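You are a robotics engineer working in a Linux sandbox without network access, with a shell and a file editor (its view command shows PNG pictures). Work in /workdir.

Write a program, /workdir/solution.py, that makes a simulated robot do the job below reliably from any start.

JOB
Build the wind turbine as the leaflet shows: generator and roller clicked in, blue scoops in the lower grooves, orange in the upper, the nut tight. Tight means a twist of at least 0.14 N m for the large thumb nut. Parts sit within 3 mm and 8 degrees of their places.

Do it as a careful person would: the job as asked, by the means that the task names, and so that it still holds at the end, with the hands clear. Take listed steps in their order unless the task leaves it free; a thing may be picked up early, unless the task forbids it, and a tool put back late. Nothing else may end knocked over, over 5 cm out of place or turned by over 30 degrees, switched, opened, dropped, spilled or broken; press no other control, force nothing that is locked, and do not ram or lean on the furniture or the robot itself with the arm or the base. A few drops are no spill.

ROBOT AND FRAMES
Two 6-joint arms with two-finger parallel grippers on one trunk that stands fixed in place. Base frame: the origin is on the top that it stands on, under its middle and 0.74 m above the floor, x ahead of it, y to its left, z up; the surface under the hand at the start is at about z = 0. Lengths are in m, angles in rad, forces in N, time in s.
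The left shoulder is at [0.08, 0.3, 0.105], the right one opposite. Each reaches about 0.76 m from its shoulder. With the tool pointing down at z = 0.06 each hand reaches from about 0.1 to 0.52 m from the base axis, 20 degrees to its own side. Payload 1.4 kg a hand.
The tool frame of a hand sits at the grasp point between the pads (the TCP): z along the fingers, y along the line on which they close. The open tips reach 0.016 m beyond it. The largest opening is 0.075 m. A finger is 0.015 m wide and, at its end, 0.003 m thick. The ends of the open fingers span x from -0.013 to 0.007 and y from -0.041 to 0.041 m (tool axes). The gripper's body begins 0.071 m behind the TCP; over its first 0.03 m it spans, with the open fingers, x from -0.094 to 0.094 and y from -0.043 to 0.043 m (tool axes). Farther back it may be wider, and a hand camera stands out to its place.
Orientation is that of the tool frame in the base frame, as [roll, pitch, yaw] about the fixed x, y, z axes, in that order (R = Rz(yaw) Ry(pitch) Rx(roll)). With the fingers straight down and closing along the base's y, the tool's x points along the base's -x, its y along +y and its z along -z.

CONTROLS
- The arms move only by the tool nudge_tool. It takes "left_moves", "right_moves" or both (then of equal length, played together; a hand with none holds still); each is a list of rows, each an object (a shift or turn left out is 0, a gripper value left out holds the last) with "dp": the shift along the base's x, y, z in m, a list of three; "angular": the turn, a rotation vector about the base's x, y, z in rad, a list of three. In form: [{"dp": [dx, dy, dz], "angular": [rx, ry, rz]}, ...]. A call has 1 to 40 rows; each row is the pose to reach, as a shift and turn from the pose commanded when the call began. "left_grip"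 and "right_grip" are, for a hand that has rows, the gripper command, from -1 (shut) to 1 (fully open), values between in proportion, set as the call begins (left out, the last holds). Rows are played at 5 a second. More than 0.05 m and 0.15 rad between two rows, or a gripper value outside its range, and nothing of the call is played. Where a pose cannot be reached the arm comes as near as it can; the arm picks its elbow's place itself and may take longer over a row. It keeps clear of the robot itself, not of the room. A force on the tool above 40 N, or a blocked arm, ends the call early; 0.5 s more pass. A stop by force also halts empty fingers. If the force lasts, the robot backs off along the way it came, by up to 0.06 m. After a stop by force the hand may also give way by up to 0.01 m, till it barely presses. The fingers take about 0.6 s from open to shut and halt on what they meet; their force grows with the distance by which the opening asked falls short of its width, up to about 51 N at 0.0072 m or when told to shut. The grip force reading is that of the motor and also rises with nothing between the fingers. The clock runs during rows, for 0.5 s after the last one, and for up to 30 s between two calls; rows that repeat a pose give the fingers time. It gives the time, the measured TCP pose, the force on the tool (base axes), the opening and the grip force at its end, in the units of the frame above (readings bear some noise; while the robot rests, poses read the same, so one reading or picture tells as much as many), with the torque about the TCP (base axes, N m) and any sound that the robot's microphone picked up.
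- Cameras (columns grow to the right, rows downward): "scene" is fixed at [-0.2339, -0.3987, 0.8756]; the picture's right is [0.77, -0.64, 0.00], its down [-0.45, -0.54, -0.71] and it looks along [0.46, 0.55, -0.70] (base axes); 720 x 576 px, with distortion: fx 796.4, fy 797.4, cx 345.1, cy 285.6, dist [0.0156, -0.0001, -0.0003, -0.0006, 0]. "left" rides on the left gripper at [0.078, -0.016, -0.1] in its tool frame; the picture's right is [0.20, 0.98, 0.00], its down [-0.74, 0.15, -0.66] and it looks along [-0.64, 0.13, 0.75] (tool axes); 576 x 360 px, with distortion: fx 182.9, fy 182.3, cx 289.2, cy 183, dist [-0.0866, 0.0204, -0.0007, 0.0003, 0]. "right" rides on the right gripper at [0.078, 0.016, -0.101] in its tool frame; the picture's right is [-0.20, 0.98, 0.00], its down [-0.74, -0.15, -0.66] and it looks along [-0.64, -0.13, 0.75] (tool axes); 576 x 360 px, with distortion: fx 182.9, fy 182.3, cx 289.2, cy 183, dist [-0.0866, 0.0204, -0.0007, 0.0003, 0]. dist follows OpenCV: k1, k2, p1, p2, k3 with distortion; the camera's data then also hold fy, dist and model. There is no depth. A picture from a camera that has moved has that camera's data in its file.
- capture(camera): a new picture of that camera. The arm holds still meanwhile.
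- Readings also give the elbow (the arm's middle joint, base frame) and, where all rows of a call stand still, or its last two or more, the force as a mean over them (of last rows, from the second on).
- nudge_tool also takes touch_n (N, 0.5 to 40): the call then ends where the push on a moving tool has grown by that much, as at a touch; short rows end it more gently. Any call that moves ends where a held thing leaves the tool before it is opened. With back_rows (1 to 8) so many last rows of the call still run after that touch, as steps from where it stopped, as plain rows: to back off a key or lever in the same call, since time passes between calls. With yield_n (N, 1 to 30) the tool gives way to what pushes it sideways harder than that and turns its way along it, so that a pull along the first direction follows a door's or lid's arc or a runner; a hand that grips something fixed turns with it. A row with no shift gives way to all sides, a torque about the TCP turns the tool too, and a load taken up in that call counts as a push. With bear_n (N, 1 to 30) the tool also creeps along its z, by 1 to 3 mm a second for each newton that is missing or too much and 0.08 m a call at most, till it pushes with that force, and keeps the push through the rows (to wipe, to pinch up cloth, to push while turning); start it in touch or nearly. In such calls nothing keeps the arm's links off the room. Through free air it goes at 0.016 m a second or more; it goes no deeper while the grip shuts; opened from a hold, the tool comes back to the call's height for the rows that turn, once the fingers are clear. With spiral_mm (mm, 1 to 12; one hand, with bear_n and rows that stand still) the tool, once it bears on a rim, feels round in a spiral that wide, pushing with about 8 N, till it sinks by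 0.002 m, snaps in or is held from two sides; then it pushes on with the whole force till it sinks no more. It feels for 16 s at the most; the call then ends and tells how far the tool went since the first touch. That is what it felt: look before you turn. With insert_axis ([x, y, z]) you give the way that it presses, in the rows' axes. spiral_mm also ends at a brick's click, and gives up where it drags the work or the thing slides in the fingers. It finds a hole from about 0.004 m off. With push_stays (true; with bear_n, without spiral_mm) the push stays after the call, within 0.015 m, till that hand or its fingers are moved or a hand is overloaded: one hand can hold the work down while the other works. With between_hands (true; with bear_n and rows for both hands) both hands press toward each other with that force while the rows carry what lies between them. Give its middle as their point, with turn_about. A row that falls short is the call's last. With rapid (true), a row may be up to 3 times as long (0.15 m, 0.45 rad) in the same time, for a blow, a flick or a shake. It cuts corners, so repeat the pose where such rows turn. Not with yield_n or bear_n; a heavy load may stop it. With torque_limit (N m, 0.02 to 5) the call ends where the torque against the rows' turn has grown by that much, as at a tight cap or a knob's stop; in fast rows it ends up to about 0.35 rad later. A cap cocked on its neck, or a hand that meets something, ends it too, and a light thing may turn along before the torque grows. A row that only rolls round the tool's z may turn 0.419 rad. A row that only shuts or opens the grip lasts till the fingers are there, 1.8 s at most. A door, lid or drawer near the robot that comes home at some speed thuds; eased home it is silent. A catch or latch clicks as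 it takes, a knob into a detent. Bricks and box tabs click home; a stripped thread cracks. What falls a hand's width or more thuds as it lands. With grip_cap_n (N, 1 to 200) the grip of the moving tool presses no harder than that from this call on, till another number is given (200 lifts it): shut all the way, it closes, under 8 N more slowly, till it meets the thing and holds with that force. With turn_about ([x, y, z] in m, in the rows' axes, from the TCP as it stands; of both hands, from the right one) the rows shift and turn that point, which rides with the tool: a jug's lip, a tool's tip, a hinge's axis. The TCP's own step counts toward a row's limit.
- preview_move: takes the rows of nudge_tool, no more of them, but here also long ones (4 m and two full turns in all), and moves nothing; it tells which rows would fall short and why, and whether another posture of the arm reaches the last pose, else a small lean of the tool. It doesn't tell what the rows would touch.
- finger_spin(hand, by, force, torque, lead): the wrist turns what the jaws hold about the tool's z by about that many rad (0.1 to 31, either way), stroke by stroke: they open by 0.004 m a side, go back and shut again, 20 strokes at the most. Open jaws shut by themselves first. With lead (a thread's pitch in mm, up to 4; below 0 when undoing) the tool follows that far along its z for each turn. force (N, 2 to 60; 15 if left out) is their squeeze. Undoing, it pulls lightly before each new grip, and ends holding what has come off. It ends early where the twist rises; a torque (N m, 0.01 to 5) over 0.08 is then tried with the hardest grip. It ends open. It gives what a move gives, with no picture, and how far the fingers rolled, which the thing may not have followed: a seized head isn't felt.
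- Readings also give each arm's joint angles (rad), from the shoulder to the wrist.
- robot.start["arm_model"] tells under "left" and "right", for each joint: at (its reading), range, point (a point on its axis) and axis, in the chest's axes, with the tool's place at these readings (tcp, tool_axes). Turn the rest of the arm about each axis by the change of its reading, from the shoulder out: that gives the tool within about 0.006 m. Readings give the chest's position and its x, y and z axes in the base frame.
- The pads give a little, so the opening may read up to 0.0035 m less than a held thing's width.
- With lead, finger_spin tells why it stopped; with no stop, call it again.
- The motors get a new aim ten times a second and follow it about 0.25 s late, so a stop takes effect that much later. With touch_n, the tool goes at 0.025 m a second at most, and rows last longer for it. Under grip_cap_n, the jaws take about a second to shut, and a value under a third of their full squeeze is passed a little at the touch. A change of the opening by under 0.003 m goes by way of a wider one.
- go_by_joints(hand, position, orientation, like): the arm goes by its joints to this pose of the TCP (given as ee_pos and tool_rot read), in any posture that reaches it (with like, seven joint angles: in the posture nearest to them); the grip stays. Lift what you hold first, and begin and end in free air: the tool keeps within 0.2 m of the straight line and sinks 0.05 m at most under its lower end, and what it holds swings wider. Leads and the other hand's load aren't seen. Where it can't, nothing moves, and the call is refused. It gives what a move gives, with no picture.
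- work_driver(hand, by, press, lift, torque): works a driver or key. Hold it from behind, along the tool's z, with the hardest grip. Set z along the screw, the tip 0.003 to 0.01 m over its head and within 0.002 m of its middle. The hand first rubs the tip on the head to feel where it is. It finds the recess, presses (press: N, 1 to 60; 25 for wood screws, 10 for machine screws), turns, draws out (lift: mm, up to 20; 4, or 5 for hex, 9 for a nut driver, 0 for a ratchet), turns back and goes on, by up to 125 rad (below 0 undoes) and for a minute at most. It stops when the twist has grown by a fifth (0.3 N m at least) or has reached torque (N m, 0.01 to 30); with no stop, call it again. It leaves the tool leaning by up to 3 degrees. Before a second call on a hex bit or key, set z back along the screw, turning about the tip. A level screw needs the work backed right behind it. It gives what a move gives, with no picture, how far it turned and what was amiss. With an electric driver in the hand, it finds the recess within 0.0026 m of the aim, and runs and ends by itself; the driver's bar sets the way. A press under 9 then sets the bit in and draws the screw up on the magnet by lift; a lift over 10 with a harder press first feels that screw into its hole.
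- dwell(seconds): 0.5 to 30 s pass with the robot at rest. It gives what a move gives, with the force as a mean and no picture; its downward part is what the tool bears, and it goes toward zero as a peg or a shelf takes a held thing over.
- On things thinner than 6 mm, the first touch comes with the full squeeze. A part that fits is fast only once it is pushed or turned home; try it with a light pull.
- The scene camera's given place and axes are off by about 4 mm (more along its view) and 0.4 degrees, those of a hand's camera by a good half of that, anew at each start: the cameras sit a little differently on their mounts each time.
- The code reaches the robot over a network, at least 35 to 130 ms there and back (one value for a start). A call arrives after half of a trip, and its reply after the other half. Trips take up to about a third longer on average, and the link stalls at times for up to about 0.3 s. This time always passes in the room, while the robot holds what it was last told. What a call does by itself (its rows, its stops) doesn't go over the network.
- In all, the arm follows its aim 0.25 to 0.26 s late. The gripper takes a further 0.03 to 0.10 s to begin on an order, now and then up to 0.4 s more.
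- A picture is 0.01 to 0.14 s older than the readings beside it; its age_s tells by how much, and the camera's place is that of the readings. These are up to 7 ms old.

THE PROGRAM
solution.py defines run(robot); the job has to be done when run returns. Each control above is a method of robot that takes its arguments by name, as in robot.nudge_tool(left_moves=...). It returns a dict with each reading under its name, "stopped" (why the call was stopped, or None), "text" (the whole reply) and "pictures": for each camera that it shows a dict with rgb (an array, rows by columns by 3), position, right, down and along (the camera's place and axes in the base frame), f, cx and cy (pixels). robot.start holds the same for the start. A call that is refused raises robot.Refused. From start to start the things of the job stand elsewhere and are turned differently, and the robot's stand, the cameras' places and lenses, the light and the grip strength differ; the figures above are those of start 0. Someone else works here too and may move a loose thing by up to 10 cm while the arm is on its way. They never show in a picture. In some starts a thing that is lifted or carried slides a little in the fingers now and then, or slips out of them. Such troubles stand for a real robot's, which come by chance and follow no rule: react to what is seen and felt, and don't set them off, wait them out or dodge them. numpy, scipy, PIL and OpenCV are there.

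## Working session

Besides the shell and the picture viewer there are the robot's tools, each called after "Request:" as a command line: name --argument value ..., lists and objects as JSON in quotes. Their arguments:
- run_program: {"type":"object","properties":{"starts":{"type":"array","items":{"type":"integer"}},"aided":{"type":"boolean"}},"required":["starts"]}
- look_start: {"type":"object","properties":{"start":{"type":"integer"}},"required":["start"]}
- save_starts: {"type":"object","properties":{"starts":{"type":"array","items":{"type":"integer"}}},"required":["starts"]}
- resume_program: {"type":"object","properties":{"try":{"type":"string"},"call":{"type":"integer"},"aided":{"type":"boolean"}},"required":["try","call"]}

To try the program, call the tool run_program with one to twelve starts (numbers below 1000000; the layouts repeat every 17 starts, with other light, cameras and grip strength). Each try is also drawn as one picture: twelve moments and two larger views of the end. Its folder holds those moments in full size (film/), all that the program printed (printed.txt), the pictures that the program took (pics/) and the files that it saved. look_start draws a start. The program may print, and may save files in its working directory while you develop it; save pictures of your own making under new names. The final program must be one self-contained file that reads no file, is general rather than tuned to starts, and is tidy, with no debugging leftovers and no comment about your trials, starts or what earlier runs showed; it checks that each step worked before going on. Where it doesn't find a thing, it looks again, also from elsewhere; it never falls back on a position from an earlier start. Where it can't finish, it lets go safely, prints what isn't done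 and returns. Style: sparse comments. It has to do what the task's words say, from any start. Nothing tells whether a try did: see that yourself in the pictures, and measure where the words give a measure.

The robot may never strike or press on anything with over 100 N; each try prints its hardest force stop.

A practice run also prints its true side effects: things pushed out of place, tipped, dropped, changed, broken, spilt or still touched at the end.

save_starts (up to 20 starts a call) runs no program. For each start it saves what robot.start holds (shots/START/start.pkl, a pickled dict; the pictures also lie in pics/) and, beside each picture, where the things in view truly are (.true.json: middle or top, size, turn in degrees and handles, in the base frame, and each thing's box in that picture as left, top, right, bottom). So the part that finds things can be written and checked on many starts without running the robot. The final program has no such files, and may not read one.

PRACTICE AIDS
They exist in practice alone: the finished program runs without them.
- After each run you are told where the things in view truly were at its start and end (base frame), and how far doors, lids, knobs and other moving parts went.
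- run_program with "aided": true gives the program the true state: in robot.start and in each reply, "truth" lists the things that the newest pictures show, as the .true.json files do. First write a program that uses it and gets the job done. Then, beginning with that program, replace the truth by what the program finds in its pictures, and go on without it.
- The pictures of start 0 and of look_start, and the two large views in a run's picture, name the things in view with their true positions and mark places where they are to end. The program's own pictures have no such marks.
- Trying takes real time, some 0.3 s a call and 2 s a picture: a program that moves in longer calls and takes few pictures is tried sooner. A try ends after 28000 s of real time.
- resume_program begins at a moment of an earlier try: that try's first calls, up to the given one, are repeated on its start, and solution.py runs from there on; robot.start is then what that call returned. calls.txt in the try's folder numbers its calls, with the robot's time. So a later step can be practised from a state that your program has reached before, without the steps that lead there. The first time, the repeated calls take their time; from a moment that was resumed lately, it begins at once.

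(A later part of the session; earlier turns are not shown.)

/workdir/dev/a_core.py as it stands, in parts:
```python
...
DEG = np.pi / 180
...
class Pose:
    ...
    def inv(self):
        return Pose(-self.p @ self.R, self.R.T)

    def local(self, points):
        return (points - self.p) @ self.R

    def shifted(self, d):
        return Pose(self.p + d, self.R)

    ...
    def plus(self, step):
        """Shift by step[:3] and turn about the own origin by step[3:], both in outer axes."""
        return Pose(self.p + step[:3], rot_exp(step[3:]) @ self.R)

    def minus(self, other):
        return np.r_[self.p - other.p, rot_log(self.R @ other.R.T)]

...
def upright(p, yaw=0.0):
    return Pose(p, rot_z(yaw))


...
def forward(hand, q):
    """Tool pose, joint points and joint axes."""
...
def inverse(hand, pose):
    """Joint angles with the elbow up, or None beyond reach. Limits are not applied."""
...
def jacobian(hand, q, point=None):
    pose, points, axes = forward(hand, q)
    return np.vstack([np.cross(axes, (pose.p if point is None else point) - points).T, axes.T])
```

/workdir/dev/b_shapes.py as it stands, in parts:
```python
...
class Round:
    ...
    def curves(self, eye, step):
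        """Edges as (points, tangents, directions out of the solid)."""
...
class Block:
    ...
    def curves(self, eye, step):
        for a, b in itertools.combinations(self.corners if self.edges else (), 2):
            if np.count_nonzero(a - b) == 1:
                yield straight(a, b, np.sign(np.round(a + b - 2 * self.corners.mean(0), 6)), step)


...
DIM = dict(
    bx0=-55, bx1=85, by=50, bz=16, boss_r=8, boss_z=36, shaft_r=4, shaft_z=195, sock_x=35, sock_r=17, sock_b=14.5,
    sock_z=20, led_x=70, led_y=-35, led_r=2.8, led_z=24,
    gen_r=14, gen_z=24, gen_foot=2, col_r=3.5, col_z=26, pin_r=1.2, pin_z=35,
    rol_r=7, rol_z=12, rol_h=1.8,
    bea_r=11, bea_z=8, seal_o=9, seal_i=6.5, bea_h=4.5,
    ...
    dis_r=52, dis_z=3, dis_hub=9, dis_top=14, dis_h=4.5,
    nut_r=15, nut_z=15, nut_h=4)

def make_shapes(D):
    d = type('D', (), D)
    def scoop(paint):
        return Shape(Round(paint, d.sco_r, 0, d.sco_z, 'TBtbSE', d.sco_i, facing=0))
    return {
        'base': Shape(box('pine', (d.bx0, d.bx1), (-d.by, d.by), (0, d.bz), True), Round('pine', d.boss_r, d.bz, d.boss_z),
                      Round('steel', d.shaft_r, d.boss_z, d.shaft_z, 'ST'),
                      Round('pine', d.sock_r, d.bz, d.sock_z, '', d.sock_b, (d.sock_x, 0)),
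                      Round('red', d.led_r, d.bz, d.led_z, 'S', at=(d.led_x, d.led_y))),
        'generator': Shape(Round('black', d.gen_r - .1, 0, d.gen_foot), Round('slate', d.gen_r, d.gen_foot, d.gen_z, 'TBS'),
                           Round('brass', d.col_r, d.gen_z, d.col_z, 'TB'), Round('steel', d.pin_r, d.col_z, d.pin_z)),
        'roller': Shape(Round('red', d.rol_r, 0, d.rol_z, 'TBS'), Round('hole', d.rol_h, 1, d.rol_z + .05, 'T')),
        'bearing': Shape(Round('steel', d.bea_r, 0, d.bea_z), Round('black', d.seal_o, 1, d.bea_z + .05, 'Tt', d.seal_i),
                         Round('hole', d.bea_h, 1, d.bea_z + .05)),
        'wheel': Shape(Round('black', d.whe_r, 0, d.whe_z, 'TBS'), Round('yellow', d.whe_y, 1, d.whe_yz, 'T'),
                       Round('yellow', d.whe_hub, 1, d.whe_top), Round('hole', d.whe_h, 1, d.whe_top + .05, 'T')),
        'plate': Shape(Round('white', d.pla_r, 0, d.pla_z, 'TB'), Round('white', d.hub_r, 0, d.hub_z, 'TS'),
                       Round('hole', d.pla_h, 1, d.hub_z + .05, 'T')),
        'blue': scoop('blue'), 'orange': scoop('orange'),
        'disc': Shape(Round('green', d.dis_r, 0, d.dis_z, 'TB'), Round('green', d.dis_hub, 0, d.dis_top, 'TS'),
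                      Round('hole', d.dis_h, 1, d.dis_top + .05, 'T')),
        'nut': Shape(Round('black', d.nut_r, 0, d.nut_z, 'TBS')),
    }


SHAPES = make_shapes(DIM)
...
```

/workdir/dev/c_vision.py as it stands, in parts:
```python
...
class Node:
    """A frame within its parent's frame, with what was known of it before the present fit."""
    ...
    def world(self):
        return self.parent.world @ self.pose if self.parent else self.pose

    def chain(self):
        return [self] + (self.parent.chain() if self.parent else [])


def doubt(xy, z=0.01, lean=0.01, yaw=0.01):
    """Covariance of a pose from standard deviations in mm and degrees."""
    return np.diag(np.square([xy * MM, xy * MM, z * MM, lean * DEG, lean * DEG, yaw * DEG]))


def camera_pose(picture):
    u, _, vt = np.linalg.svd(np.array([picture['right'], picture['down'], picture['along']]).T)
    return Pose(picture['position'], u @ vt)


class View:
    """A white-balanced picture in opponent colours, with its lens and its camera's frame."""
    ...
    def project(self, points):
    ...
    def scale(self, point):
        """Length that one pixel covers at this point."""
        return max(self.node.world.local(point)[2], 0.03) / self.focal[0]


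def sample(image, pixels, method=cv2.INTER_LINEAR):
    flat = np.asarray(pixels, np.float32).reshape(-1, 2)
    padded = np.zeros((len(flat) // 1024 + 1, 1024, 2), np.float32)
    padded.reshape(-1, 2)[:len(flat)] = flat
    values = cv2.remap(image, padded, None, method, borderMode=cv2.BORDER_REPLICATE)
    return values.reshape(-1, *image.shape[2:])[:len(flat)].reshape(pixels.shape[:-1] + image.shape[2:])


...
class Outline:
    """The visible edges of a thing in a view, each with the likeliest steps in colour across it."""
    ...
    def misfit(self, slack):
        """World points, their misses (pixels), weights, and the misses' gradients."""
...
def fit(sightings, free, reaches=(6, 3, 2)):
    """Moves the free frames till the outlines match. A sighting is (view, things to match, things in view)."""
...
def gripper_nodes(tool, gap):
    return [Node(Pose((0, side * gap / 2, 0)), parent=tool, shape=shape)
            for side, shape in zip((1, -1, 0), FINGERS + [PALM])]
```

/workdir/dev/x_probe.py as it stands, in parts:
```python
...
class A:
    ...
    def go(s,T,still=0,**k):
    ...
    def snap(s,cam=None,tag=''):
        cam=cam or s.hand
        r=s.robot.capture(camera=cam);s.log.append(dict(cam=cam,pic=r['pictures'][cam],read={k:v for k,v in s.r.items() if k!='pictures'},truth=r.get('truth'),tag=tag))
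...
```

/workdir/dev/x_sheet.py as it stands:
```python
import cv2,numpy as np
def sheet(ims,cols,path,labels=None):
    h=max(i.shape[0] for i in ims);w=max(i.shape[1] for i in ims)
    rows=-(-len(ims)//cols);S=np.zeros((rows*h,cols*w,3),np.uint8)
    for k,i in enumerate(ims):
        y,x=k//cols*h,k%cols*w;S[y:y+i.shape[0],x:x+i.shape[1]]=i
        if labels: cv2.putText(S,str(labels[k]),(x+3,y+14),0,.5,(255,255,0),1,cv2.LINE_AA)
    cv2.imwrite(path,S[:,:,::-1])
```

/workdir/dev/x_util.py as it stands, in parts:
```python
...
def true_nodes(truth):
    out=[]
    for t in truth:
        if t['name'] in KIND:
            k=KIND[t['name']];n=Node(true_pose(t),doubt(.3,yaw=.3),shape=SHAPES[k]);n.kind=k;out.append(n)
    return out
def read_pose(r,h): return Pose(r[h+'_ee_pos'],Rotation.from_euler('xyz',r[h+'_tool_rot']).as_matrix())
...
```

View /workdir/tmp/a.png

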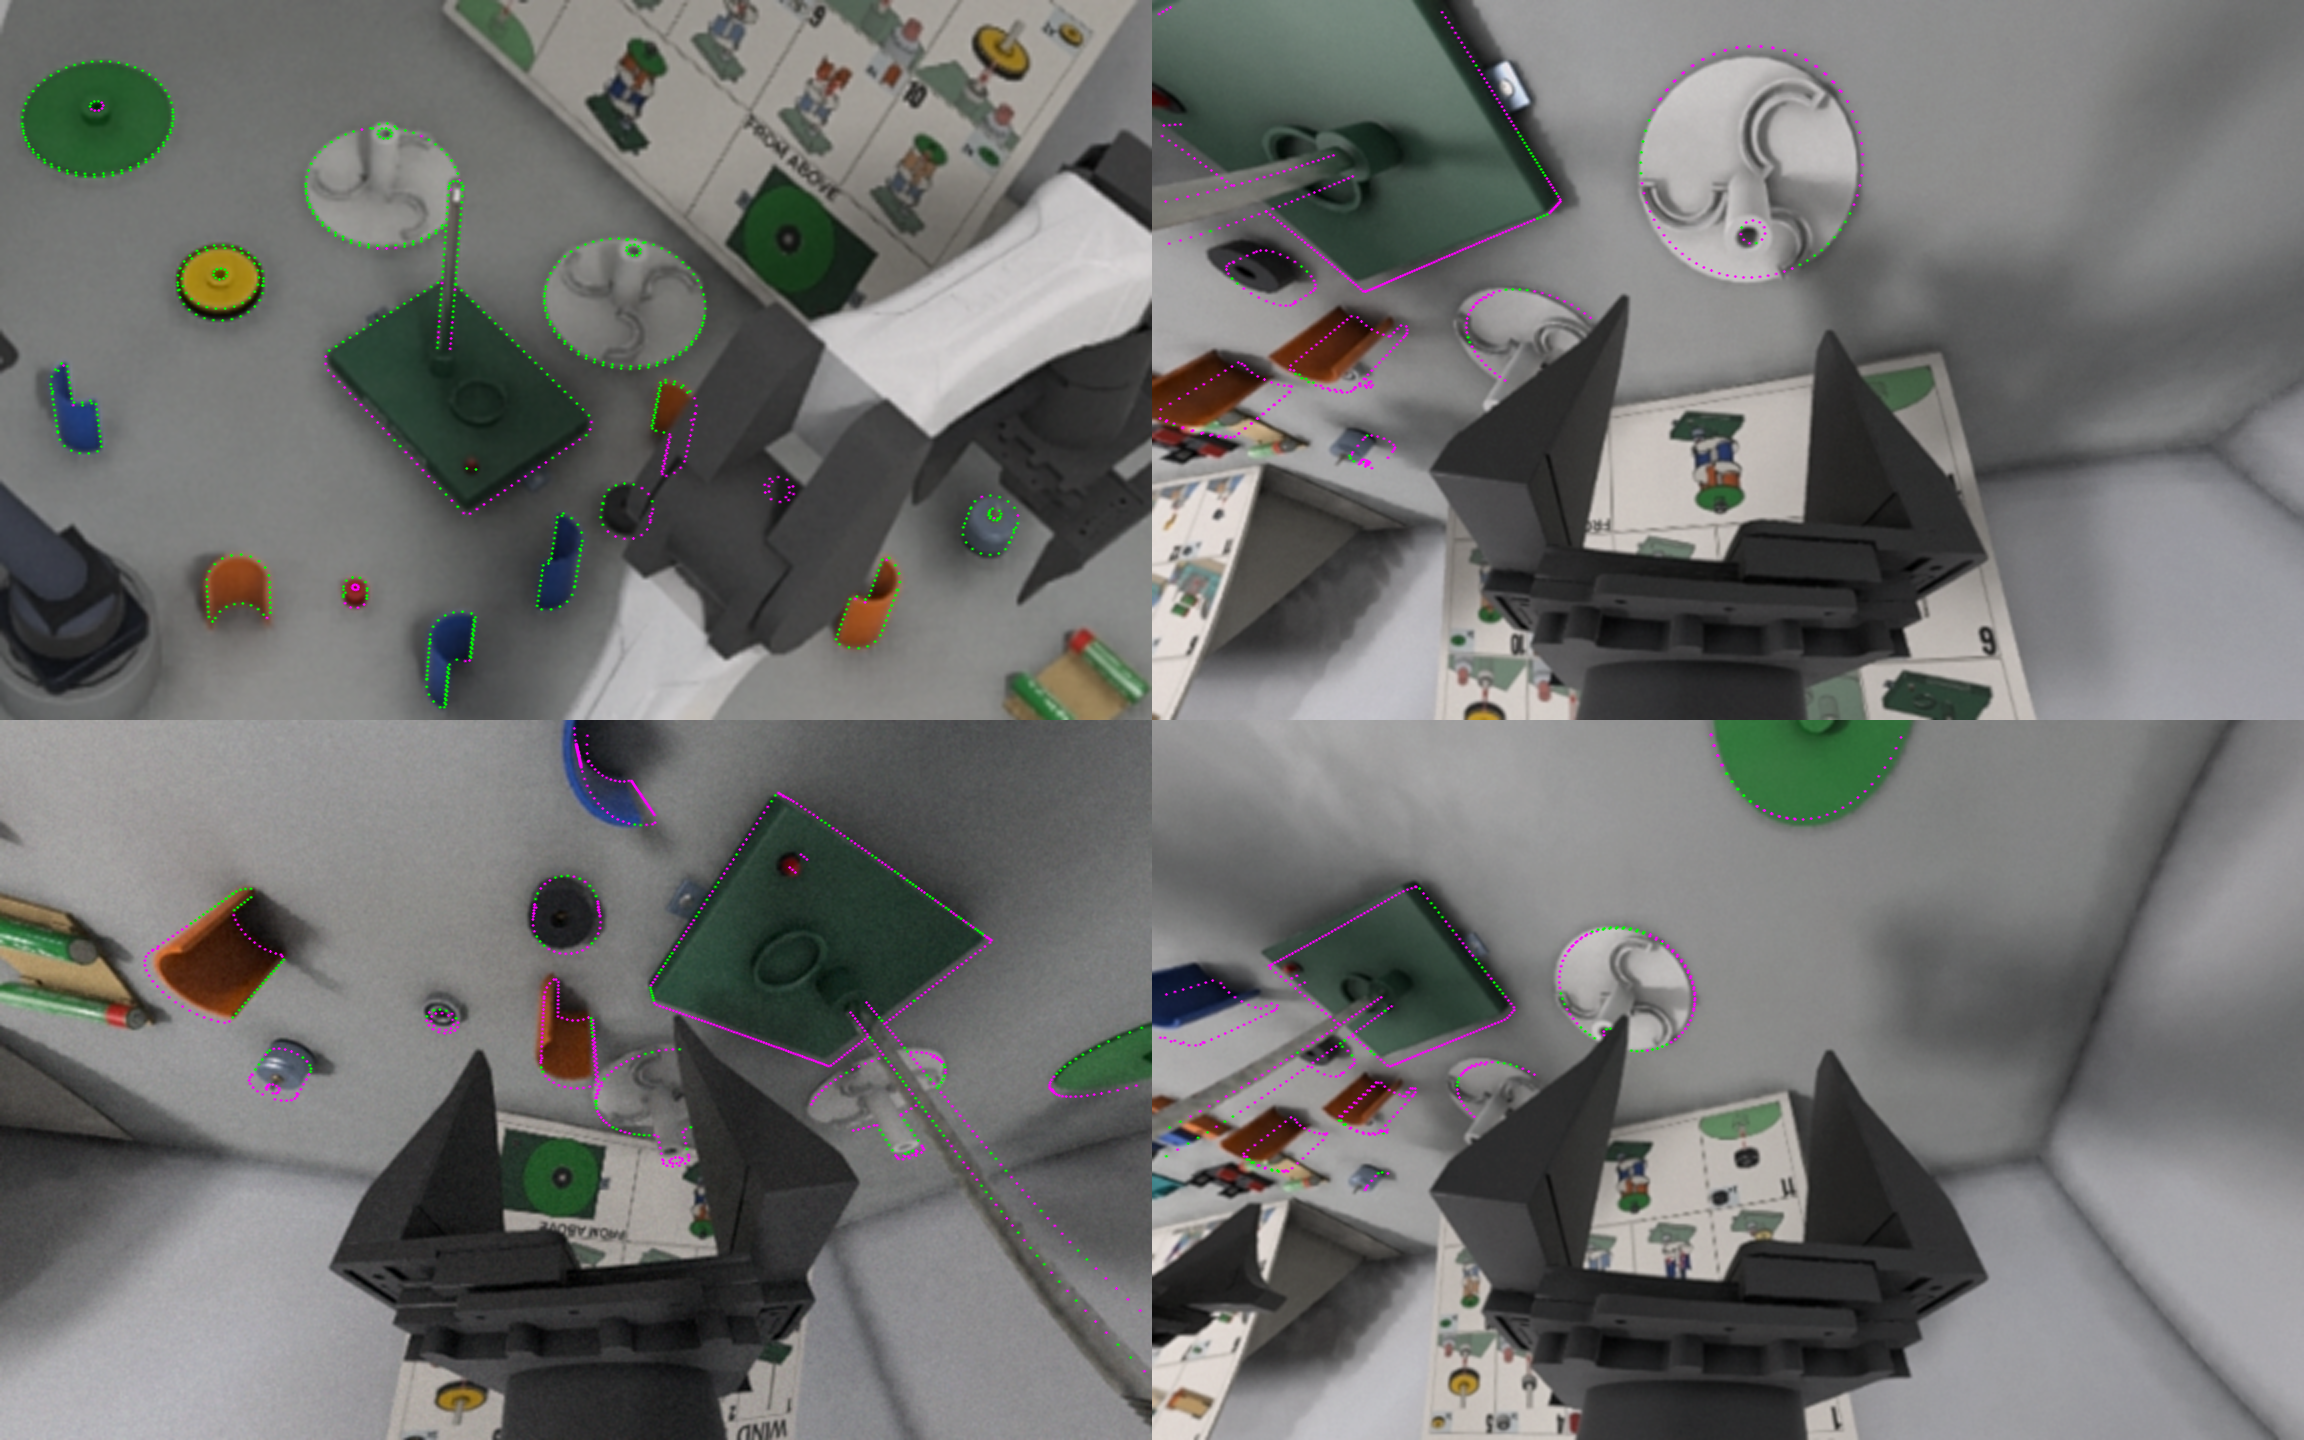

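```bash
cd /workdir && cat > dev/x_ba.py <<'EOF'
from x_util import *
import b_shapes
PRE={'base':('bx','by','bz','boss','shaft','sock','led'),'generator':('gen','col','pin'),'roller':('rol',),'bearing':('bea','seal'),'wheel':('whe',),'plate':('pla','hub'),'blue':('sco',),'orange':('sco',),'disc':('dis',),'nut':('nut',)}
def pts_of(shape,o):
    pose=o.thing.world;eye=o.view.node.world.p;step=3*o.view.scale(pose(o.thing.shape.middle))
    return np.vstack([c[0] for s in shape.solids for c in s.curves(pose.local(eye),step)])
def bundle(sightings,free,things,D,iters=4,reach=2.5):
    keys=list(D);D0=dict(D)
    for it in range(iters):
        S=make_shapes(D)
        for t in things:t.shape=S[t.kind]
        P={k:make_shapes({**D,k:D[k]+1e-4}) for k in keys}
        n=6*len(free)+len(keys)+1;H=np.zeros((n,n));g=np.zeros(n);tot=[];outs=[]
        for v,ts,sc in sightings:
            for t in ts:
                o=Outline(v,t,sc,reach)
                if not o.count:continue
                outs.append(o)
                pts,miss,w,gr=o.misfit(1.0);cols=[];B=[]
                for i,nd in enumerate(free):
                    s=(nd in t.chain())-(nd in v.node.chain())
                    if s:
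                        ax=nd.parent.world.R if nd.parent else np.eye(3)
                        B+=[s*gr@ax,s*np.cross(pts-nd.world.p,gr)@ax];cols+=range(6*i,6*i+6)
                p0=pts_of(t.shape,o)
                for j,k in enumerate(keys):
                    if k.startswith(PRE[t.kind]):
                        p1=pts_of(P[k][t.kind],o)
                        if len(p1)==len(p0):
                            B.append(np.sum(((p1-p0)[o.index]@t.world.R.T)*gr,1)[:,None]/1e-4);cols.append(6*len(free)+j)
                J=np.hstack(B);H[np.ix_(cols,cols)]+=J.T@(J*w[:,None])/.25;g[cols]+=J.T@(w*miss)/.25;tot+=list(miss[w>.3])
        for i,nd in enumerate(free):
            s=slice(6*i,6*i+6);f=np.linalg.inv(nd.prior_cov);H[s,s]+=f;g[s]+=f@nd.pose.minus(nd.prior)
        for j,k in enumerate(keys):H[6*len(free)+j,6*len(free)+j]+=1/4;g[6*len(free)+j]+=(D[k]-D0[k])/4
        H[-1,-1]+=1
        C=np.linalg.inv(H);x=-C@g
        for i,nd in enumerate(free):nd.pose=nd.pose.plus(x[6*i:6*i+6]);nd.cov=C[6*i:6*i+6,6*i:6*i+6]
        for j,k in enumerate(keys):D[k]+=x[6*len(free)+j]
        print('iter',it,len(tot),np.std(tot))
    print(', '.join(f'{k}={D[k]:.2f}±{np.sqrt(C[6*len(free)+j,6*len(free)+j]):.2f}' for j,k in enumerate(keys) if C[6*len(free)+j,6*len(free)+j]<3))
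    return outs
EOF
cat > tmp/t2.py <<'EOF'
import sys;sys.path.insert(0,'dev')
from x_ba import *
log=pickle.load(open('runs/006_start3/log.pkl','rb'))
tr={}
for e in log[1:70]:
    for t in e['truth']: tr[(t['name'],tuple(t['centre']))]=t
things=true_nodes(tr.values());print(len(things))
base=Node(upright([.2937,.0237,0],-np.pi/2),doubt(10,yaw=5),shape=SHAPES['base']);base.kind='base';things.append(base)
S=[];t0=time.time();idx=[]
for i in range(1,71):
    e=log[i];h=e['cam'];rp=read_pose(e['read'],h);cp=camera_pose(e['pic'])
    tool=Node(rp,doubt(8,8,3,3));c=Node(rp.inv()@cp,parent=tool);v=View(e['pic'],c)
    sc=things+gripper_nodes(tool,.075)
    o=fit([(v,things,sc)],[tool],(20,10,5,3,2))
    f=sum(x.found for x in o)/max(1,sum(x.count for x in o))
    if f<.6 or len(o)<3: print('bad',i,f,len(o));continue
    S.append((v,things,sc));idx.append(i)
print(time.time()-t0)
D=dict(DIM)
outs=bundle(S,[s[0].node.parent for s in S]+things,things,D)
print(base.pose.p*1000,base.pose.yaw/DEG)
for t in things[:-1]: print(t.kind,t.pose.minus(t.prior)[[0,1,5]]*[1000,1000,57.3],end=';')
res=[]
for i,s in zip(idx,S):
    tool=s[0].node.parent;res.append((i,log[i]['cam'],tool.prior.p,tool.prior.R,tool.pose.p,tool.pose.R,tool.cov,s[0].node.pose.p,s[0].node.pose.R))
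pickle.dump((res,[(t.kind,t.pose.p,t.pose.R) for t in things],D),open('tmp/ba3.pkl','wb'))
print()
for r in res[::3]:
    d=Pose(r[4],r[5]).minus(Pose(r[2],r[3]));print(r[0],r[1],d[:3]*1000,d[3:]/DEG,'tool axes',r[3].T@d[3:]/DEG,np.sqrt(np.diag(r[6]))[:3]*1000,r[7]*1000)
EOF
python3 tmp/t2.py
```

```text
14
bad 11 0.7521367521367521 2
bad 14 0.946236559139785 2
bad 15 0.9322033898305084 2
bad 16 0.48240469208211145 10
bad 19 0.958904109589041 1
bad 20 0.9452054794520548 2
bad 21 0.9340659340659341 2
bad 57 0.801980198019802 2
12.42526388168335
iter 0 19903 0.3576758047843449
iter 1 24452 0.2976729104876754
iter 2 25641 0.27554852843599087
iter 3 26121 0.2687771415557773
bx0=-54.13±0.10, bx1=84.46±0.09, by=49.42±0.03, bz=13.02±0.05, shaft_r=3.93±0.01, shaft_z=193.04±0.14, led_x=69.36±0.18, led_y=-34.11±0.09, led_r=2.34±0.07, gen_r=13.45±0.04, gen_z=21.31±0.11, gen_foot=-0.35±0.16, col_r=3.42±0.07, col_z=22.26±0.14, rol_r=6.65±0.04, rol_z=10.53±0.10, rol_h=1.71±0.14, bea_z=6.19±0.09, seal_o=9.08±0.04, seal_i=6.29±0.04, whe_r=28.00±0.02, whe_z=7.02±0.06, whe_y=25.07±0.02, whe_yz=7.37±0.05, whe_top=11.23±0.12, whe_h=3.95±0.04, pla_r=51.95±0.02, pla_z=0.42±0.03, hub_r=9.06±0.02, hub_z=53.56±0.05, pla_h=4.00±0.04, sco_r=17.94±0.01, sco_i=16.07±0.03, sco_z=50.59±0.05, dis_r=51.98±0.03, dis_z=0.23±0.05, dis_hub=8.08±0.51, dis_top=11.97±0.13, dis_h=3.87±0.05, nut_r=14.46±0.03, nut_z=12.83±0.08
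[294.99  24.82  -0.01] -90.00930955769124
bearing [-0.23 -0.19  0.  ];wheel [-0.25  0.3   0.  ];plate [ 0.17 -0.14  0.  ];blue [0.55 0.03 0.22];blue [0.07 0.21 0.45];blue [ 0.06  0.12 -0.32];plate [ 0.31 -0.46  0.  ];orange [-0.36 -0.2   0.02];orange [-0.04 -0.26 -0.04];orange [ 0.19  0.33 -0.17];disc [-0.66  0.31  0.  ];generator [-0.57 -0.31  0.  ];roller [ 0.39 -0.26 -0.  ];nut [ 0.53  0.36 -0.  ];
1 left [-1.68  4.92 -2.81] [-0.11  1.5   2.08] tool axes [ 0.16  0.67 -2.47] [0.13 0.15 0.07] [  77.58  -16.4  -100.16]
4 left [-0.93  3.99 -1.14] [0.31 0.67 2.15] tool axes [-0.06  0.74 -2.15] [0.13 0.13 0.11] [  77.96  -16.97 -100.55]
7 left [-2.42  2.93 -2.95] [-0.45  1.08  1.98] tool axes [ 0.01  0.72 -2.18] [0.13 0.14 0.12] [  77.48  -16.46 -100.31]
10 left [-1.41  2.   -1.37] [0.25 0.64 2.16] tool axes [-0.44  0.65 -2.12] [0.17 0.15 0.12] [  78.22  -16.7  -100.42]
17 left [-0.19  7.29 -3.16] [0.73 0.92 1.82] tool axes [-0.05  0.87 -1.98] [0.15 0.17 0.16] [  77.27  -16.2  -100.32]
23 right [-2.6   2.6   2.46] [-0.45 -1.76 -0.62] tool axes [ 1.14 -1.48  0.43] [0.12 0.13 0.1 ] [  78.76   16.43 -100.93]
26 right [-3.17  2.76  1.85] [-0.02 -2.07 -0.57] tool axes [ 1.26 -1.7   0.37] [0.09 0.11 0.1 ] [  78.78   16.66 -101.05]
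29 right [-4.48  2.82  0.39] [ 0.71 -1.83 -0.53] tool axes [ 1.49 -1.35  0.28] [0.12 0.12 0.12] [  77.98   16.74 -101.  ]
32 right [-2.55 -2.79  2.21] [-0.49 -1.62 -0.92] tool axes [ 1.77 -0.53  0.54] [0.17 0.18 0.23] [  78.51   16.63 -101.24]
35 left [-1.1   2.28 -1.47] [-0.04  0.25  2.18] tool axes [ 0.15  0.2  -2.18] [0.18 0.2  0.27] [  77.98  -16.23 -100.34]
38 right [-0.17 -2.69  3.51] [-0.79 -1.56 -0.26] tool axes [1.34 1.14 0.21] [0.42 0.35 0.54] [  77.56   16.8  -101.03]
41 left [-0.95  2.95 -1.97] [-0.37  1.18  2.31] tool axes [ 0.56 -0.45 -2.52] [0.25 0.25 0.24] [  77.65  -16.14 -100.11]
44 right [-1.42  0.28  3.32] [-0.52 -1.75 -0.48] tool axes [1.66 0.53 0.72] [0.41 0.36 0.66] [  78.21   16.65 -101.2 ]
47 left [-1.51  3.26 -1.38] [0.09 0.12 2.52] tool axes [ 0.21  0.11 -2.51] [0.24 0.24 0.16] [  77.65  -16.25 -100.75]
50 right [-3.5  -0.81  2.37] [-0.87 -1.51 -0.54] tool axes [ 1.26 -1.28  0.31] [0.25 0.28 0.36] [  78.76   16.54 -100.95]
53 left [-1.58  2.61 -0.99] [-0.06  0.58  2.28] tool axes [ 0.01  0.53 -2.3 ] [0.17 0.2  0.18] [  78.23  -16.98 -100.1 ]
56 right [-0.24 -5.1   2.65] [-0.76 -1.46 -0.58] tool axes [1.4  0.98 0.36] [0.38 0.3  0.45] [  77.78   16.85 -100.9 ]
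60 right [-2.22 -0.48  2.12] [-0.18 -1.86 -0.81] tool axes [ 1.67 -1.08  0.42] [0.14 0.15 0.17] [  78.58   16.91 -101.14]
63 left [-1.73  3.25 -0.84] [-0.26  0.82  2.56] tool axes [ 0.44 -0.04 -2.66] [0.2  0.21 0.22] [  77.48  -16.21 -100.33]
66 right [-2.72 -1.42  2.21] [-0.54 -1.65 -0.62] tool axes [ 1.67 -0.73  0.31] [0.22 0.19 0.24] [  78.54   16.5  -101.05]
69 left [-1.43  3.14 -1.26] [-0.09  0.81  2.35] tool axes [ 0.64  0.12 -2.4 ] [0.2  0.22 0.26] [  77.51  -16.33 -100.41]
```

```bash
cd /workdir && python3 - <<'EOF'
import re
s=open('dev/b_shapes.py').read()
s=s.replace("nut_r=15, nut_z=15, nut_h=4)","nut_r=15, nut_z=15, nut_h=4, bz0=0, sco_0=0, rol_0=0, whe_0=0, pla_0=0, dis_0=0, nut_0=0)")
s=s.replace("d.sco_r, 0,","d.sco_r, d.sco_0,").replace("(0, d.bz), True","(d.bz0, d.bz), True").replace("d.rol_r, 0,","d.rol_r, d.rol_0,").replace("d.whe_r, 0,","d.whe_r, d.whe_0,").replace("d.pla_r, 0,","d.pla_r, d.pla_0,").replace("d.dis_r, 0,","d.dis_r, d.dis_0,").replace("d.nut_r, 0,","d.nut_r, d.nut_0,")
open('dev/b_shapes.py','w').write(s)
s=open('dev/x_ba.py').read()
s=s.replace("def bundle(sightings,free,things,D,iters=4,reach=2.5):\n    keys=list(D)","def bundle(sightings,free,things,D,iters=4,reach=2.5,fixed=('hub_z','dis_top','sco_z')):\n    keys=[k for k in D if k not in fixed]")
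open('dev/x_ba.py','w').write(s)
EOF
python3 tmp/t2.py | head -17 | tail -6
cat > tmp/t3.py <<'EOF'
import sys;sys.path.insert(0,'dev')
from x_util import *
from scipy.optimize import least_squares
res,things,D=pickle.load(open(sys.argv[1],'rb'))
def grav(h,q):
    T,P,A=forward(h,q)
    ms=[(1.24,(P[1]+P[2])/2,1),(.85,(P[2]+P[3])/2,2),(.46,(P[3]+P[4]*3)/4+.04*A[4],3),(.35,P[4]+.036*T.R[:,2],4),(.65,T([-.044,0,-.09]),5)]
    return np.array([sum(np.cross(c-P[j],[0,0,-9.81*m])@A[j] for m,c,k in ms if k>=j) for j in range(6)])
for h in ('left','right'):
    rs=[r for r in res if r[1]==h]
    m0=Pose(np.mean([r[7] for r in rs],0),Rotation.from_matrix([r[8] for r in rs]).mean().as_matrix())
    qs=[inverse(h,Pose(r[2],r[3])) for r in rs];G=[grav(h,q) for q in qs]
    cams=[Pose(r[4],r[5])@Pose(r[7],r[8]) for r in rs]
    W=[np.linalg.cholesky(np.linalg.inv(r[6]*4+doubt(.15,.15,.05,.05))).T for r in rs]
    def errs(x):
        return np.array([(c@m0.plus(x[12:18]).inv()).minus(forward(h,q+x[:6]+x[6:12]*g)[0].shifted(x[18:21])) for q,g,c in zip(qs,G,cams)])
    for name,sg in (('offs',[.03]*6+[1e-6]*6+[.002]*3+[.005]*3+[1e-6]*3),('offs+grav',[.03]*6+[.01]*6+[.002]*3+[.005]*3+[1e-6]*3),('+shift',[.03]*6+[.01]*6+[.002]*3+[.005]*3+[.003]*3)):
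        sg=np.array(sg)
        s=least_squares(lambda y:np.r_[np.concatenate([w@e for w,e in zip(W,errs(y*sg))]),y],np.zeros(21),loss='soft_l1')
        x=s.x*sg;e=errs(x);sd=np.sqrt(np.diag(np.linalg.inv(s.jac.T@s.jac)))*sg
        print(h,name,round(s.cost),len(rs),'rms',e[:,:3].std(0)*1000,e[:,3:].std(0)/DEG);print('   off',x[:6]/DEG,'c',x[6:12]*1000,'mount',x[12:15]*1000,x[15:18]/DEG,x[18:]*1000)
        print('   sd ',sd[:6]/DEG,'c',sd[6:12]*1000,'mount',sd[12:15]*1000,sd[15:18]/DEG,sd[18:]*1000)
    print(np.std(G,0),np.mean(G,0))
    if len(sys.argv)>2:
      for r,q,g,ee in zip(rs,qs,G,e): print(r[0],ee[:3]*1000,np.linalg.solve(jacobian(h,q),ee)*1000,g)
EOF
python3 tmp/t3.py tmp/ba3.pkl
```

```text
iter 1 24807 0.28183478639713305
iter 2 26299 0.2605241894120941
iter 3 27187 0.2553970414650493
bx0=-53.93±0.10, bx1=84.02±0.09, by=49.37±0.03, bz=15.05±0.05, shaft_r=3.92±0.01, shaft_z=194.87±0.13, led_x=69.17±0.18, led_y=-34.05±0.09, led_r=2.39±0.07, gen_r=13.47±0.04, gen_z=23.07±0.10, gen_foot=1.97±0.16, col_r=3.43±0.07, col_z=24.03±0.13, rol_r=6.63±0.05, rol_z=11.88±0.10, rol_h=1.72±0.14, bea_z=7.93±0.09, seal_o=9.09±0.04, seal_i=6.30±0.05, whe_r=27.91±0.02, whe_z=8.69±0.06, whe_y=25.07±0.02, whe_yz=8.87±0.06, whe_top=12.70±0.12, whe_h=3.95±0.04, pla_r=52.01±0.02, pla_z=2.74±0.04, hub_r=9.04±0.02, pla_h=4.01±0.04, sco_r=17.93±0.01, sco_i=16.19±0.03, dis_r=51.97±0.03, dis_z=2.19±0.06, dis_hub=8.06±0.51, dis_h=3.87±0.05, nut_r=14.58±0.03, nut_z=14.46±0.07, bz0=1.26±0.07, sco_0=0.98±0.06, rol_0=1.10±0.21, whe_0=0.72±0.08, pla_0=2.72±0.04, dis_0=1.47±0.08, nut_0=3.11±0.11
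[294.96  24.69   0.  ] -90.01059262540737
bearing [-0.16 -0.13  0.  ];wheel [-0.17  0.26  0.  ];plate [ 0.13 -0.18  0.  ];blue [0.49 0.   0.24];blue [-0.05  0.23  0.38];blue [ 0.05  0.17 -0.29];plate [ 0.16 -0.57  0.  ];orange [-0.28 -0.1   0.03];orange [-0.12 -0.33 -0.13];orange [ 0.27  0.33 -0.16];disc [-0.53  0.32  0.  ];generator [-0.45 -0.3   0.  ];roller [ 0.37 -0.19 -0.  ];nut [ 0.48  0.32 -0.  ];
left offs 228 33 rms [0.79 1.05 0.56] [0.15 0.18 0.16]
   off [ 0.25  0.1   0.32  0.18 -0.14  1.92] c [-0. -0.  0.  0. -0. -0.] mount [ 0.57  2.33 -2.29] [-0.15 -0.07 -0.12] [ 0.  0. -0.]
   sd  [0.04 0.05 0.11 0.11 0.04 0.32] c [0. 0. 0. 0. 0. 0.] mount [0.22 0.7  0.46] [0.03 0.04 0.32] [0. 0. 0.]
left offs+grav 197 33 rms [0.7 1.  0.4] [0.14 0.17 0.16]
   off [ 0.23  0.13 -0.75  0.49 -0.05  1.94] c [ 0.   -0.18  2.28  6.19  2.93  0.  ] mount [ 0.83  2.19 -0.29] [-0.07 -0.12 -0.12] [0. 0. 0.]
   sd  [0.04 0.1  0.33 0.11 0.04 0.32] c [10.    0.16  1.15  2.1   4.43 10.  ] mount [0.25 0.7  0.52] [0.04 0.04 0.32] [0. 0. 0.]
left +shift 130 33 rms [0.37 0.58 0.39] [0.13 0.12 0.16]
   off [-0.09 -0.27 -0.08  0.76 -0.17  2.26] c [-0.    0.4   0.13  7.24 12.92  0.  ] mount [ 0.87  0.71 -0.63] [-0.26 -0.17 -0.08] [ 2.93  2.46 -1.17]
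   sd  [0.05 0.1  0.31 0.13 0.04 0.29] c [10.    0.15  1.13  2.1   4.94 10.  ] mount [0.23 0.65 0.71] [0.04 0.04 0.29] [0.29 0.27 0.93]
[0.   2.08 0.26 0.27 0.07 0.  ] [ 0.    4.71  4.98  0.37  0.01 -0.  ]
right offs 311 29 rms [0.65 1.78 0.74] [0.24 0.2  0.14]
   off [ 0.31 -0.89  1.04 -1.56 -0.68 -0.73] c [-0.  0. -0.  0.  0. -0.] mount [ 2.9   3.44 -4.58] [ 0.37 -0.19 -0.05] [-0.  0. -0.]
   sd  [0.07 0.07 0.1  0.09 0.07 0.29] c [0. 0. 0. 0. 0. 0.] mount [0.3  0.7  0.39] [0.05 0.06 0.29] [0. 0. 0.]
right offs+grav 280 29 rms [0.65 1.74 0.51] [0.26 0.2  0.13]
   off [ 0.3  -1.48  2.13 -1.63 -0.73 -0.75] c [-0.    1.31 -3.82  9.11 23.4  -0.  ] mount [ 2.84  3.31 -3.2 ] [ 0.3  -0.31 -0.03] [-0.  0. -0.]
   sd  [0.07 0.14 0.52 0.11 0.07 0.29] c [10.    0.24  1.79  2.62  6.89 10.  ] mount [0.31 0.69 0.54] [0.05 0.06 0.28] [0. 0. 0.]
right +shift 192 29 rms [0.45 0.84 0.51] [0.21 0.2  0.13]
   off [ 0.03 -0.62  0.49 -1.86 -0.74 -0.51] c [-0.    0.44  0.43  7.53 12.11  0.  ] mount [ 2.27  1.82 -2.12] [ 0.15 -0.23 -0.02] [-4.81  1.04  1.98]
   sd  [0.06 0.13 0.49 0.17 0.06 0.28] c [10.    0.2   1.53  2.58  6.08 10.  ] mount [0.29 0.67 0.85] [0.05 0.05 0.28] [0.29 0.33 1.16]
[0.   1.54 0.29 0.31 0.07 0.  ] [ 0.    5.51  5.05  0.47 -0.   -0.  ]
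```

```bash
cd /workdir && cat > tmp/t4.py <<'EOF'
import sys;sys.path.insert(0,'dev')
from x_util import *
import matplotlib
EOF
python3 tmp/t4.py; cat > tmp/t4.py <<'EOF'
import sys;sys.path.insert(0,'dev')
from x_util import *
import json
# mean edge profiles across the disc's far rim and the finger, for several cameras
for i in (0,3,4,5,8,9,10,11,13):
    d=pickle.load(open(f'shots/{i}/start.pkl','rb'));rgb=d['pictures']['left']['rgb'].astype(np.float32)
    # right finger inner edge, near vertical
    rows=range(215,250);g=rgb.mean(2)
    xs=[]
    for y in rows:
        p=g[y,318:342];dp=-np.diff(p);dp=np.clip(dp,0,None)**2;xs.append(318.5+(dp*np.arange(23)).sum()/dp.sum())
    k=np.polyfit(list(rows),xs,1)
    prof=np.mean([sample(g,np.c_[np.polyval(k,y)+np.arange(-5,5.1,1),np.full(11,y)],cv2.INTER_CUBIC) for y in rows],0)
    print(i,np.polyval(k,230).round(2),prof.round(0),(-np.diff(prof)).round(0))
EOF
python3 tmp/t4.py
```

```text
0 328.93 [88. 89. 90. 92. 89. 58. 35. 35. 35. 35. 35.] [-1. -1. -2.  3. 31. 24. -1.  1.  0. -1.]
3 327.44 [119. 120. 120. 121. 112.  81.  49.  43.  45.  45.  45.] [-0. -1. -1.  8. 32. 32.  6. -2. -0. -0.]
4 327.87 [88. 90. 92. 94. 89. 61. 33. 30. 32. 31. 31.] [-2. -2. -2.  5. 28. 27.  3. -2.  0.  0.]
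5 328.61 [103. 104. 104. 101.  89.  65.  40.  29.  30.  31.  31.] [-0. -0.  3. 12. 25. 25. 11. -1. -1.  0.]
8 330.17 [133. 132. 132. 129. 113.  81.  46.  30.  28.  28.  28.] [ 0.  0.  3. 16. 32. 34. 17.  2.  0. -0.]
9 326.14 [118. 118. 118. 121. 121.  77.  37.  37.  38.  37.  37.] [ 0. -0. -2. -1. 45. 39.  0. -1.  1.  0.]
10 328.95 [78. 78. 79. 80. 79. 61. 44. 43. 43. 43. 43.] [-0. -1. -1.  1. 18. 17.  1. -0.  0. -0.]
11 325.19 [113. 129. 127. 126. 134.  96.  54.  56.  42.  38.  39.] [-16.   2.   1.  -8.  37.  43.  -2.  14.   4.  -1.]
13 326.15 [70. 69. 69. 72. 69. 47. 40. 42. 42. 42. 42.] [ 1. -0. -3.  4. 21.  7. -1.  0. -0.  0.]Traceback (most recent call last):
  File "/workdir/tmp/t4.py", line 3, in <module>
    import matplotlib
ModuleNotFoundError: No module named 'matplotlib'
```

```bash
cd /workdir && cat > solution.py <<'EOF'
import sys
sys.path.insert(0,'/workdir/dev')
from x_probe import *
def run(robot):
    log=[];L=A(robot,'left',log);R=A(robot,'right',log)
    L.go(T(.16,.56,.3,65,40));L.go(T(.25,.1,.3,-45,40))
    for g in (1,-1):
        R.go(T(.25,-.08,.1,0,0),still=4,grip=g)
        L.go(T(.25,.02,.2,-90,35),still=4);L.snap(tag='side')
        L.go(T(.28,.02,.26,-90,40),still=4);L.snap(tag='side')
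        R.go(T(.25,-.08,.1,-60,0),still=4)
        L.go(T(.2,.04,.2,-60,35),still=4);L.snap(tag='front')
        L.go(T(.25,.08,.2,-90,35),still=4)
        R.go(T(.25,-.08,.1,90,0),still=4)
        L.go(T(.25,.06,.2,-90,35),still=4);L.snap(tag='back')
        L.go(T(.25,.08,.2,-90,35),still=4)
    R.go(T(.25,-.25,.1,0,0),still=4)
    L.go(T(.25,.05,.06,-90,0),still=4)
    for g in (1,.6,.2,-.2,-.5,-.8,-.95,-1):
        L.rows([L.cmd]*4,grip=g);L.snap(tag='own');print(g,L.r['left_finger_gap'],L.r['left_grip_force'])
    pickle.dump(log,open('log.pkl','wb'))
EOF
```

```text
(no output)
```

Request:
run_program --starts '[16]' --aided true

```text
start 16: the program ran to its end; ended at 70 s after 46 calls; force stops 1, the hardest at 46 N; side effects: buggy axle1 is still touched; picture: runs/007_start16/film.png
truly, at the start (base frame, m): ball bearing middle [0.208, 0.478, 0.004], turned -49.0 degrees; drive wheel middle [0.44, 0.743, 0.007], turned -159.0 degrees; rotor plate middle [0.438, 0.615, 0.028], turned -87.0 degrees; blue scoop middle [0.366, 0.33, 0.026], turned -96.0 degrees; blue scoop middle [0.292, 0.329, 0.026], turned -30.0 degrees; blue scoop middle [0.444, 0.318, 0.026], turned -82.0 degrees; rotor plate middle [0.48, 0.49, 0.028], turned -87.0 degrees; orange scoop middle [0.307, 0.378, 0.026], turned 29.0 degrees; orange scoop middle [0.269, 0.217, 0.026], turned 30.0 degrees; orange scoop middle [0.431, 0.166, 0.026], turned -49.0 degrees; rotor disc middle [0.168, 0.655, 0.007], turned -27.0 degrees; generator middle [0.161, 0.381, 0.018], turned -114.0 degrees; drive roller middle [0.133, 0.165, 0.006], turned 36.0 degrees; large thumb nut middle [0.331, 0.227, 0.008], turned 137.0 degrees; buggy chassis middle [0.455, -0.21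, 0.028], turned -90.0 degrees; roof panel middle [0.485, -0.388, 0.014], turned -90.0 degrees
truly, at the end (base frame, m): drive wheel middle [0.44, 0.743, 0.007], turned -159.0 degrees; rotor plate middle [0.438, 0.615, 0.028], turned -87.0 degrees; blue scoop middle [0.366, 0.33, 0.026], turned -96.0 degrees; blue scoop middle [0.444, 0.318, 0.026], turned -82.0 degrees; rotor plate middle [0.48, 0.49, 0.028], turned -87.0 degrees; orange scoop middle [0.269, 0.217, 0.026], turned 30.0 degrees; orange scoop middle [0.431, 0.166, 0.026], turned -49.0 degrees; rotor disc middle [0.168, 0.655, 0.007], turned -27.0 degrees; generator middle [0.161, 0.381, 0.018], turned -114.0 degrees; drive roller middle [0.133, 0.165, 0.006], turned 36.0 degrees; large thumb nut middle [0.331, 0.227, 0.008], turned 137.0 degrees; wheel axle middle [0.262, 0.071, 0.022], turned -90.0 degrees; wheel axle middle [0.285, -0.01, 0.022], turned -90.0 degrees; bumper middle [0.395, 0.095, 0.007], turned -90.0 degrees; axle keeper middle [0.395, 0.04, 0.005], turned -90.0 degrees; axle keeper middle [0.395, -0.02, 0.005], turned -90.0 degrees
STOP stopped in row 7 (left hand): the force on the tool passed its limit at 46 N (the readings are from after the stop); the commanded pose is now the measured one
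1 0.075 0.0
0.6 0.06 0.5
0.2 0.0451 0.1
-0.2 0.0301 0.2
-0.5 0.0191 0.0
-0.8 0.0094 29.5
-0.95 0.0094 30.2
-1 0.0092 52.2
```

```bash
cd /workdir && cat > tmp/t5.py <<'EOF'
import sys;sys.path.insert(0,'dev')
from x_util import *
import glob
log=pickle.load(open(sorted(glob.glob('runs/*_start16/log.pkl'))[-1],'rb'))
def rect(e,hand,fn,us,vs,s=3):
    v=View(e['pic'],Node(camera_pose(e['pic'])));T=read_pose(e['read'],hand)
    U,V=np.meshgrid(np.arange(us[0],us[1],1/s),np.arange(vs[0],vs[1],1/s))
    im=sample(e['pic']['rgb'],v.project(T(np.stack(np.broadcast_arrays(*fn(U,V)),-1)*MM)),cv2.INTER_CUBIC)
    im=(255*(im/255)**.55).astype(np.uint8)
    for u in range(us[0],us[1],10):
        for w in range(vs[0],vs[1],10): cv2.circle(im,(int((u-us[0])*s),int((w-vs[0])*s)),2 if u%50==0 and w%50==0 else 1,(255,0,0) if u==0 or w==0 else (255,255,0),-1)
    return im
ims=[rect(log[0],'right',lambda u,v:(u,37.5,v),(-110,100),(-170,40)),rect(log[4],'right',lambda u,v:(u,0,v),(-110,100),(-170,40)),rect(log[7],'right',lambda u,v:(-20,u,v),(-100,100),(-170,40)),rect(log[3],'right',lambda u,v:(-20,u,v),(-100,100),(-170,40)),
 rect(log[8],'left',lambda u,v:(u,37.5,v),(-60,20),(-50,30),7.5),rect(log[8],'left',lambda u,v:(u,-37.5,v),(-60,20),(-50,30),7.5)]
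sheet(ims,3,'tmp/a.png')
EOF
python3 tmp/t5.py
```

```text
(no output)
```

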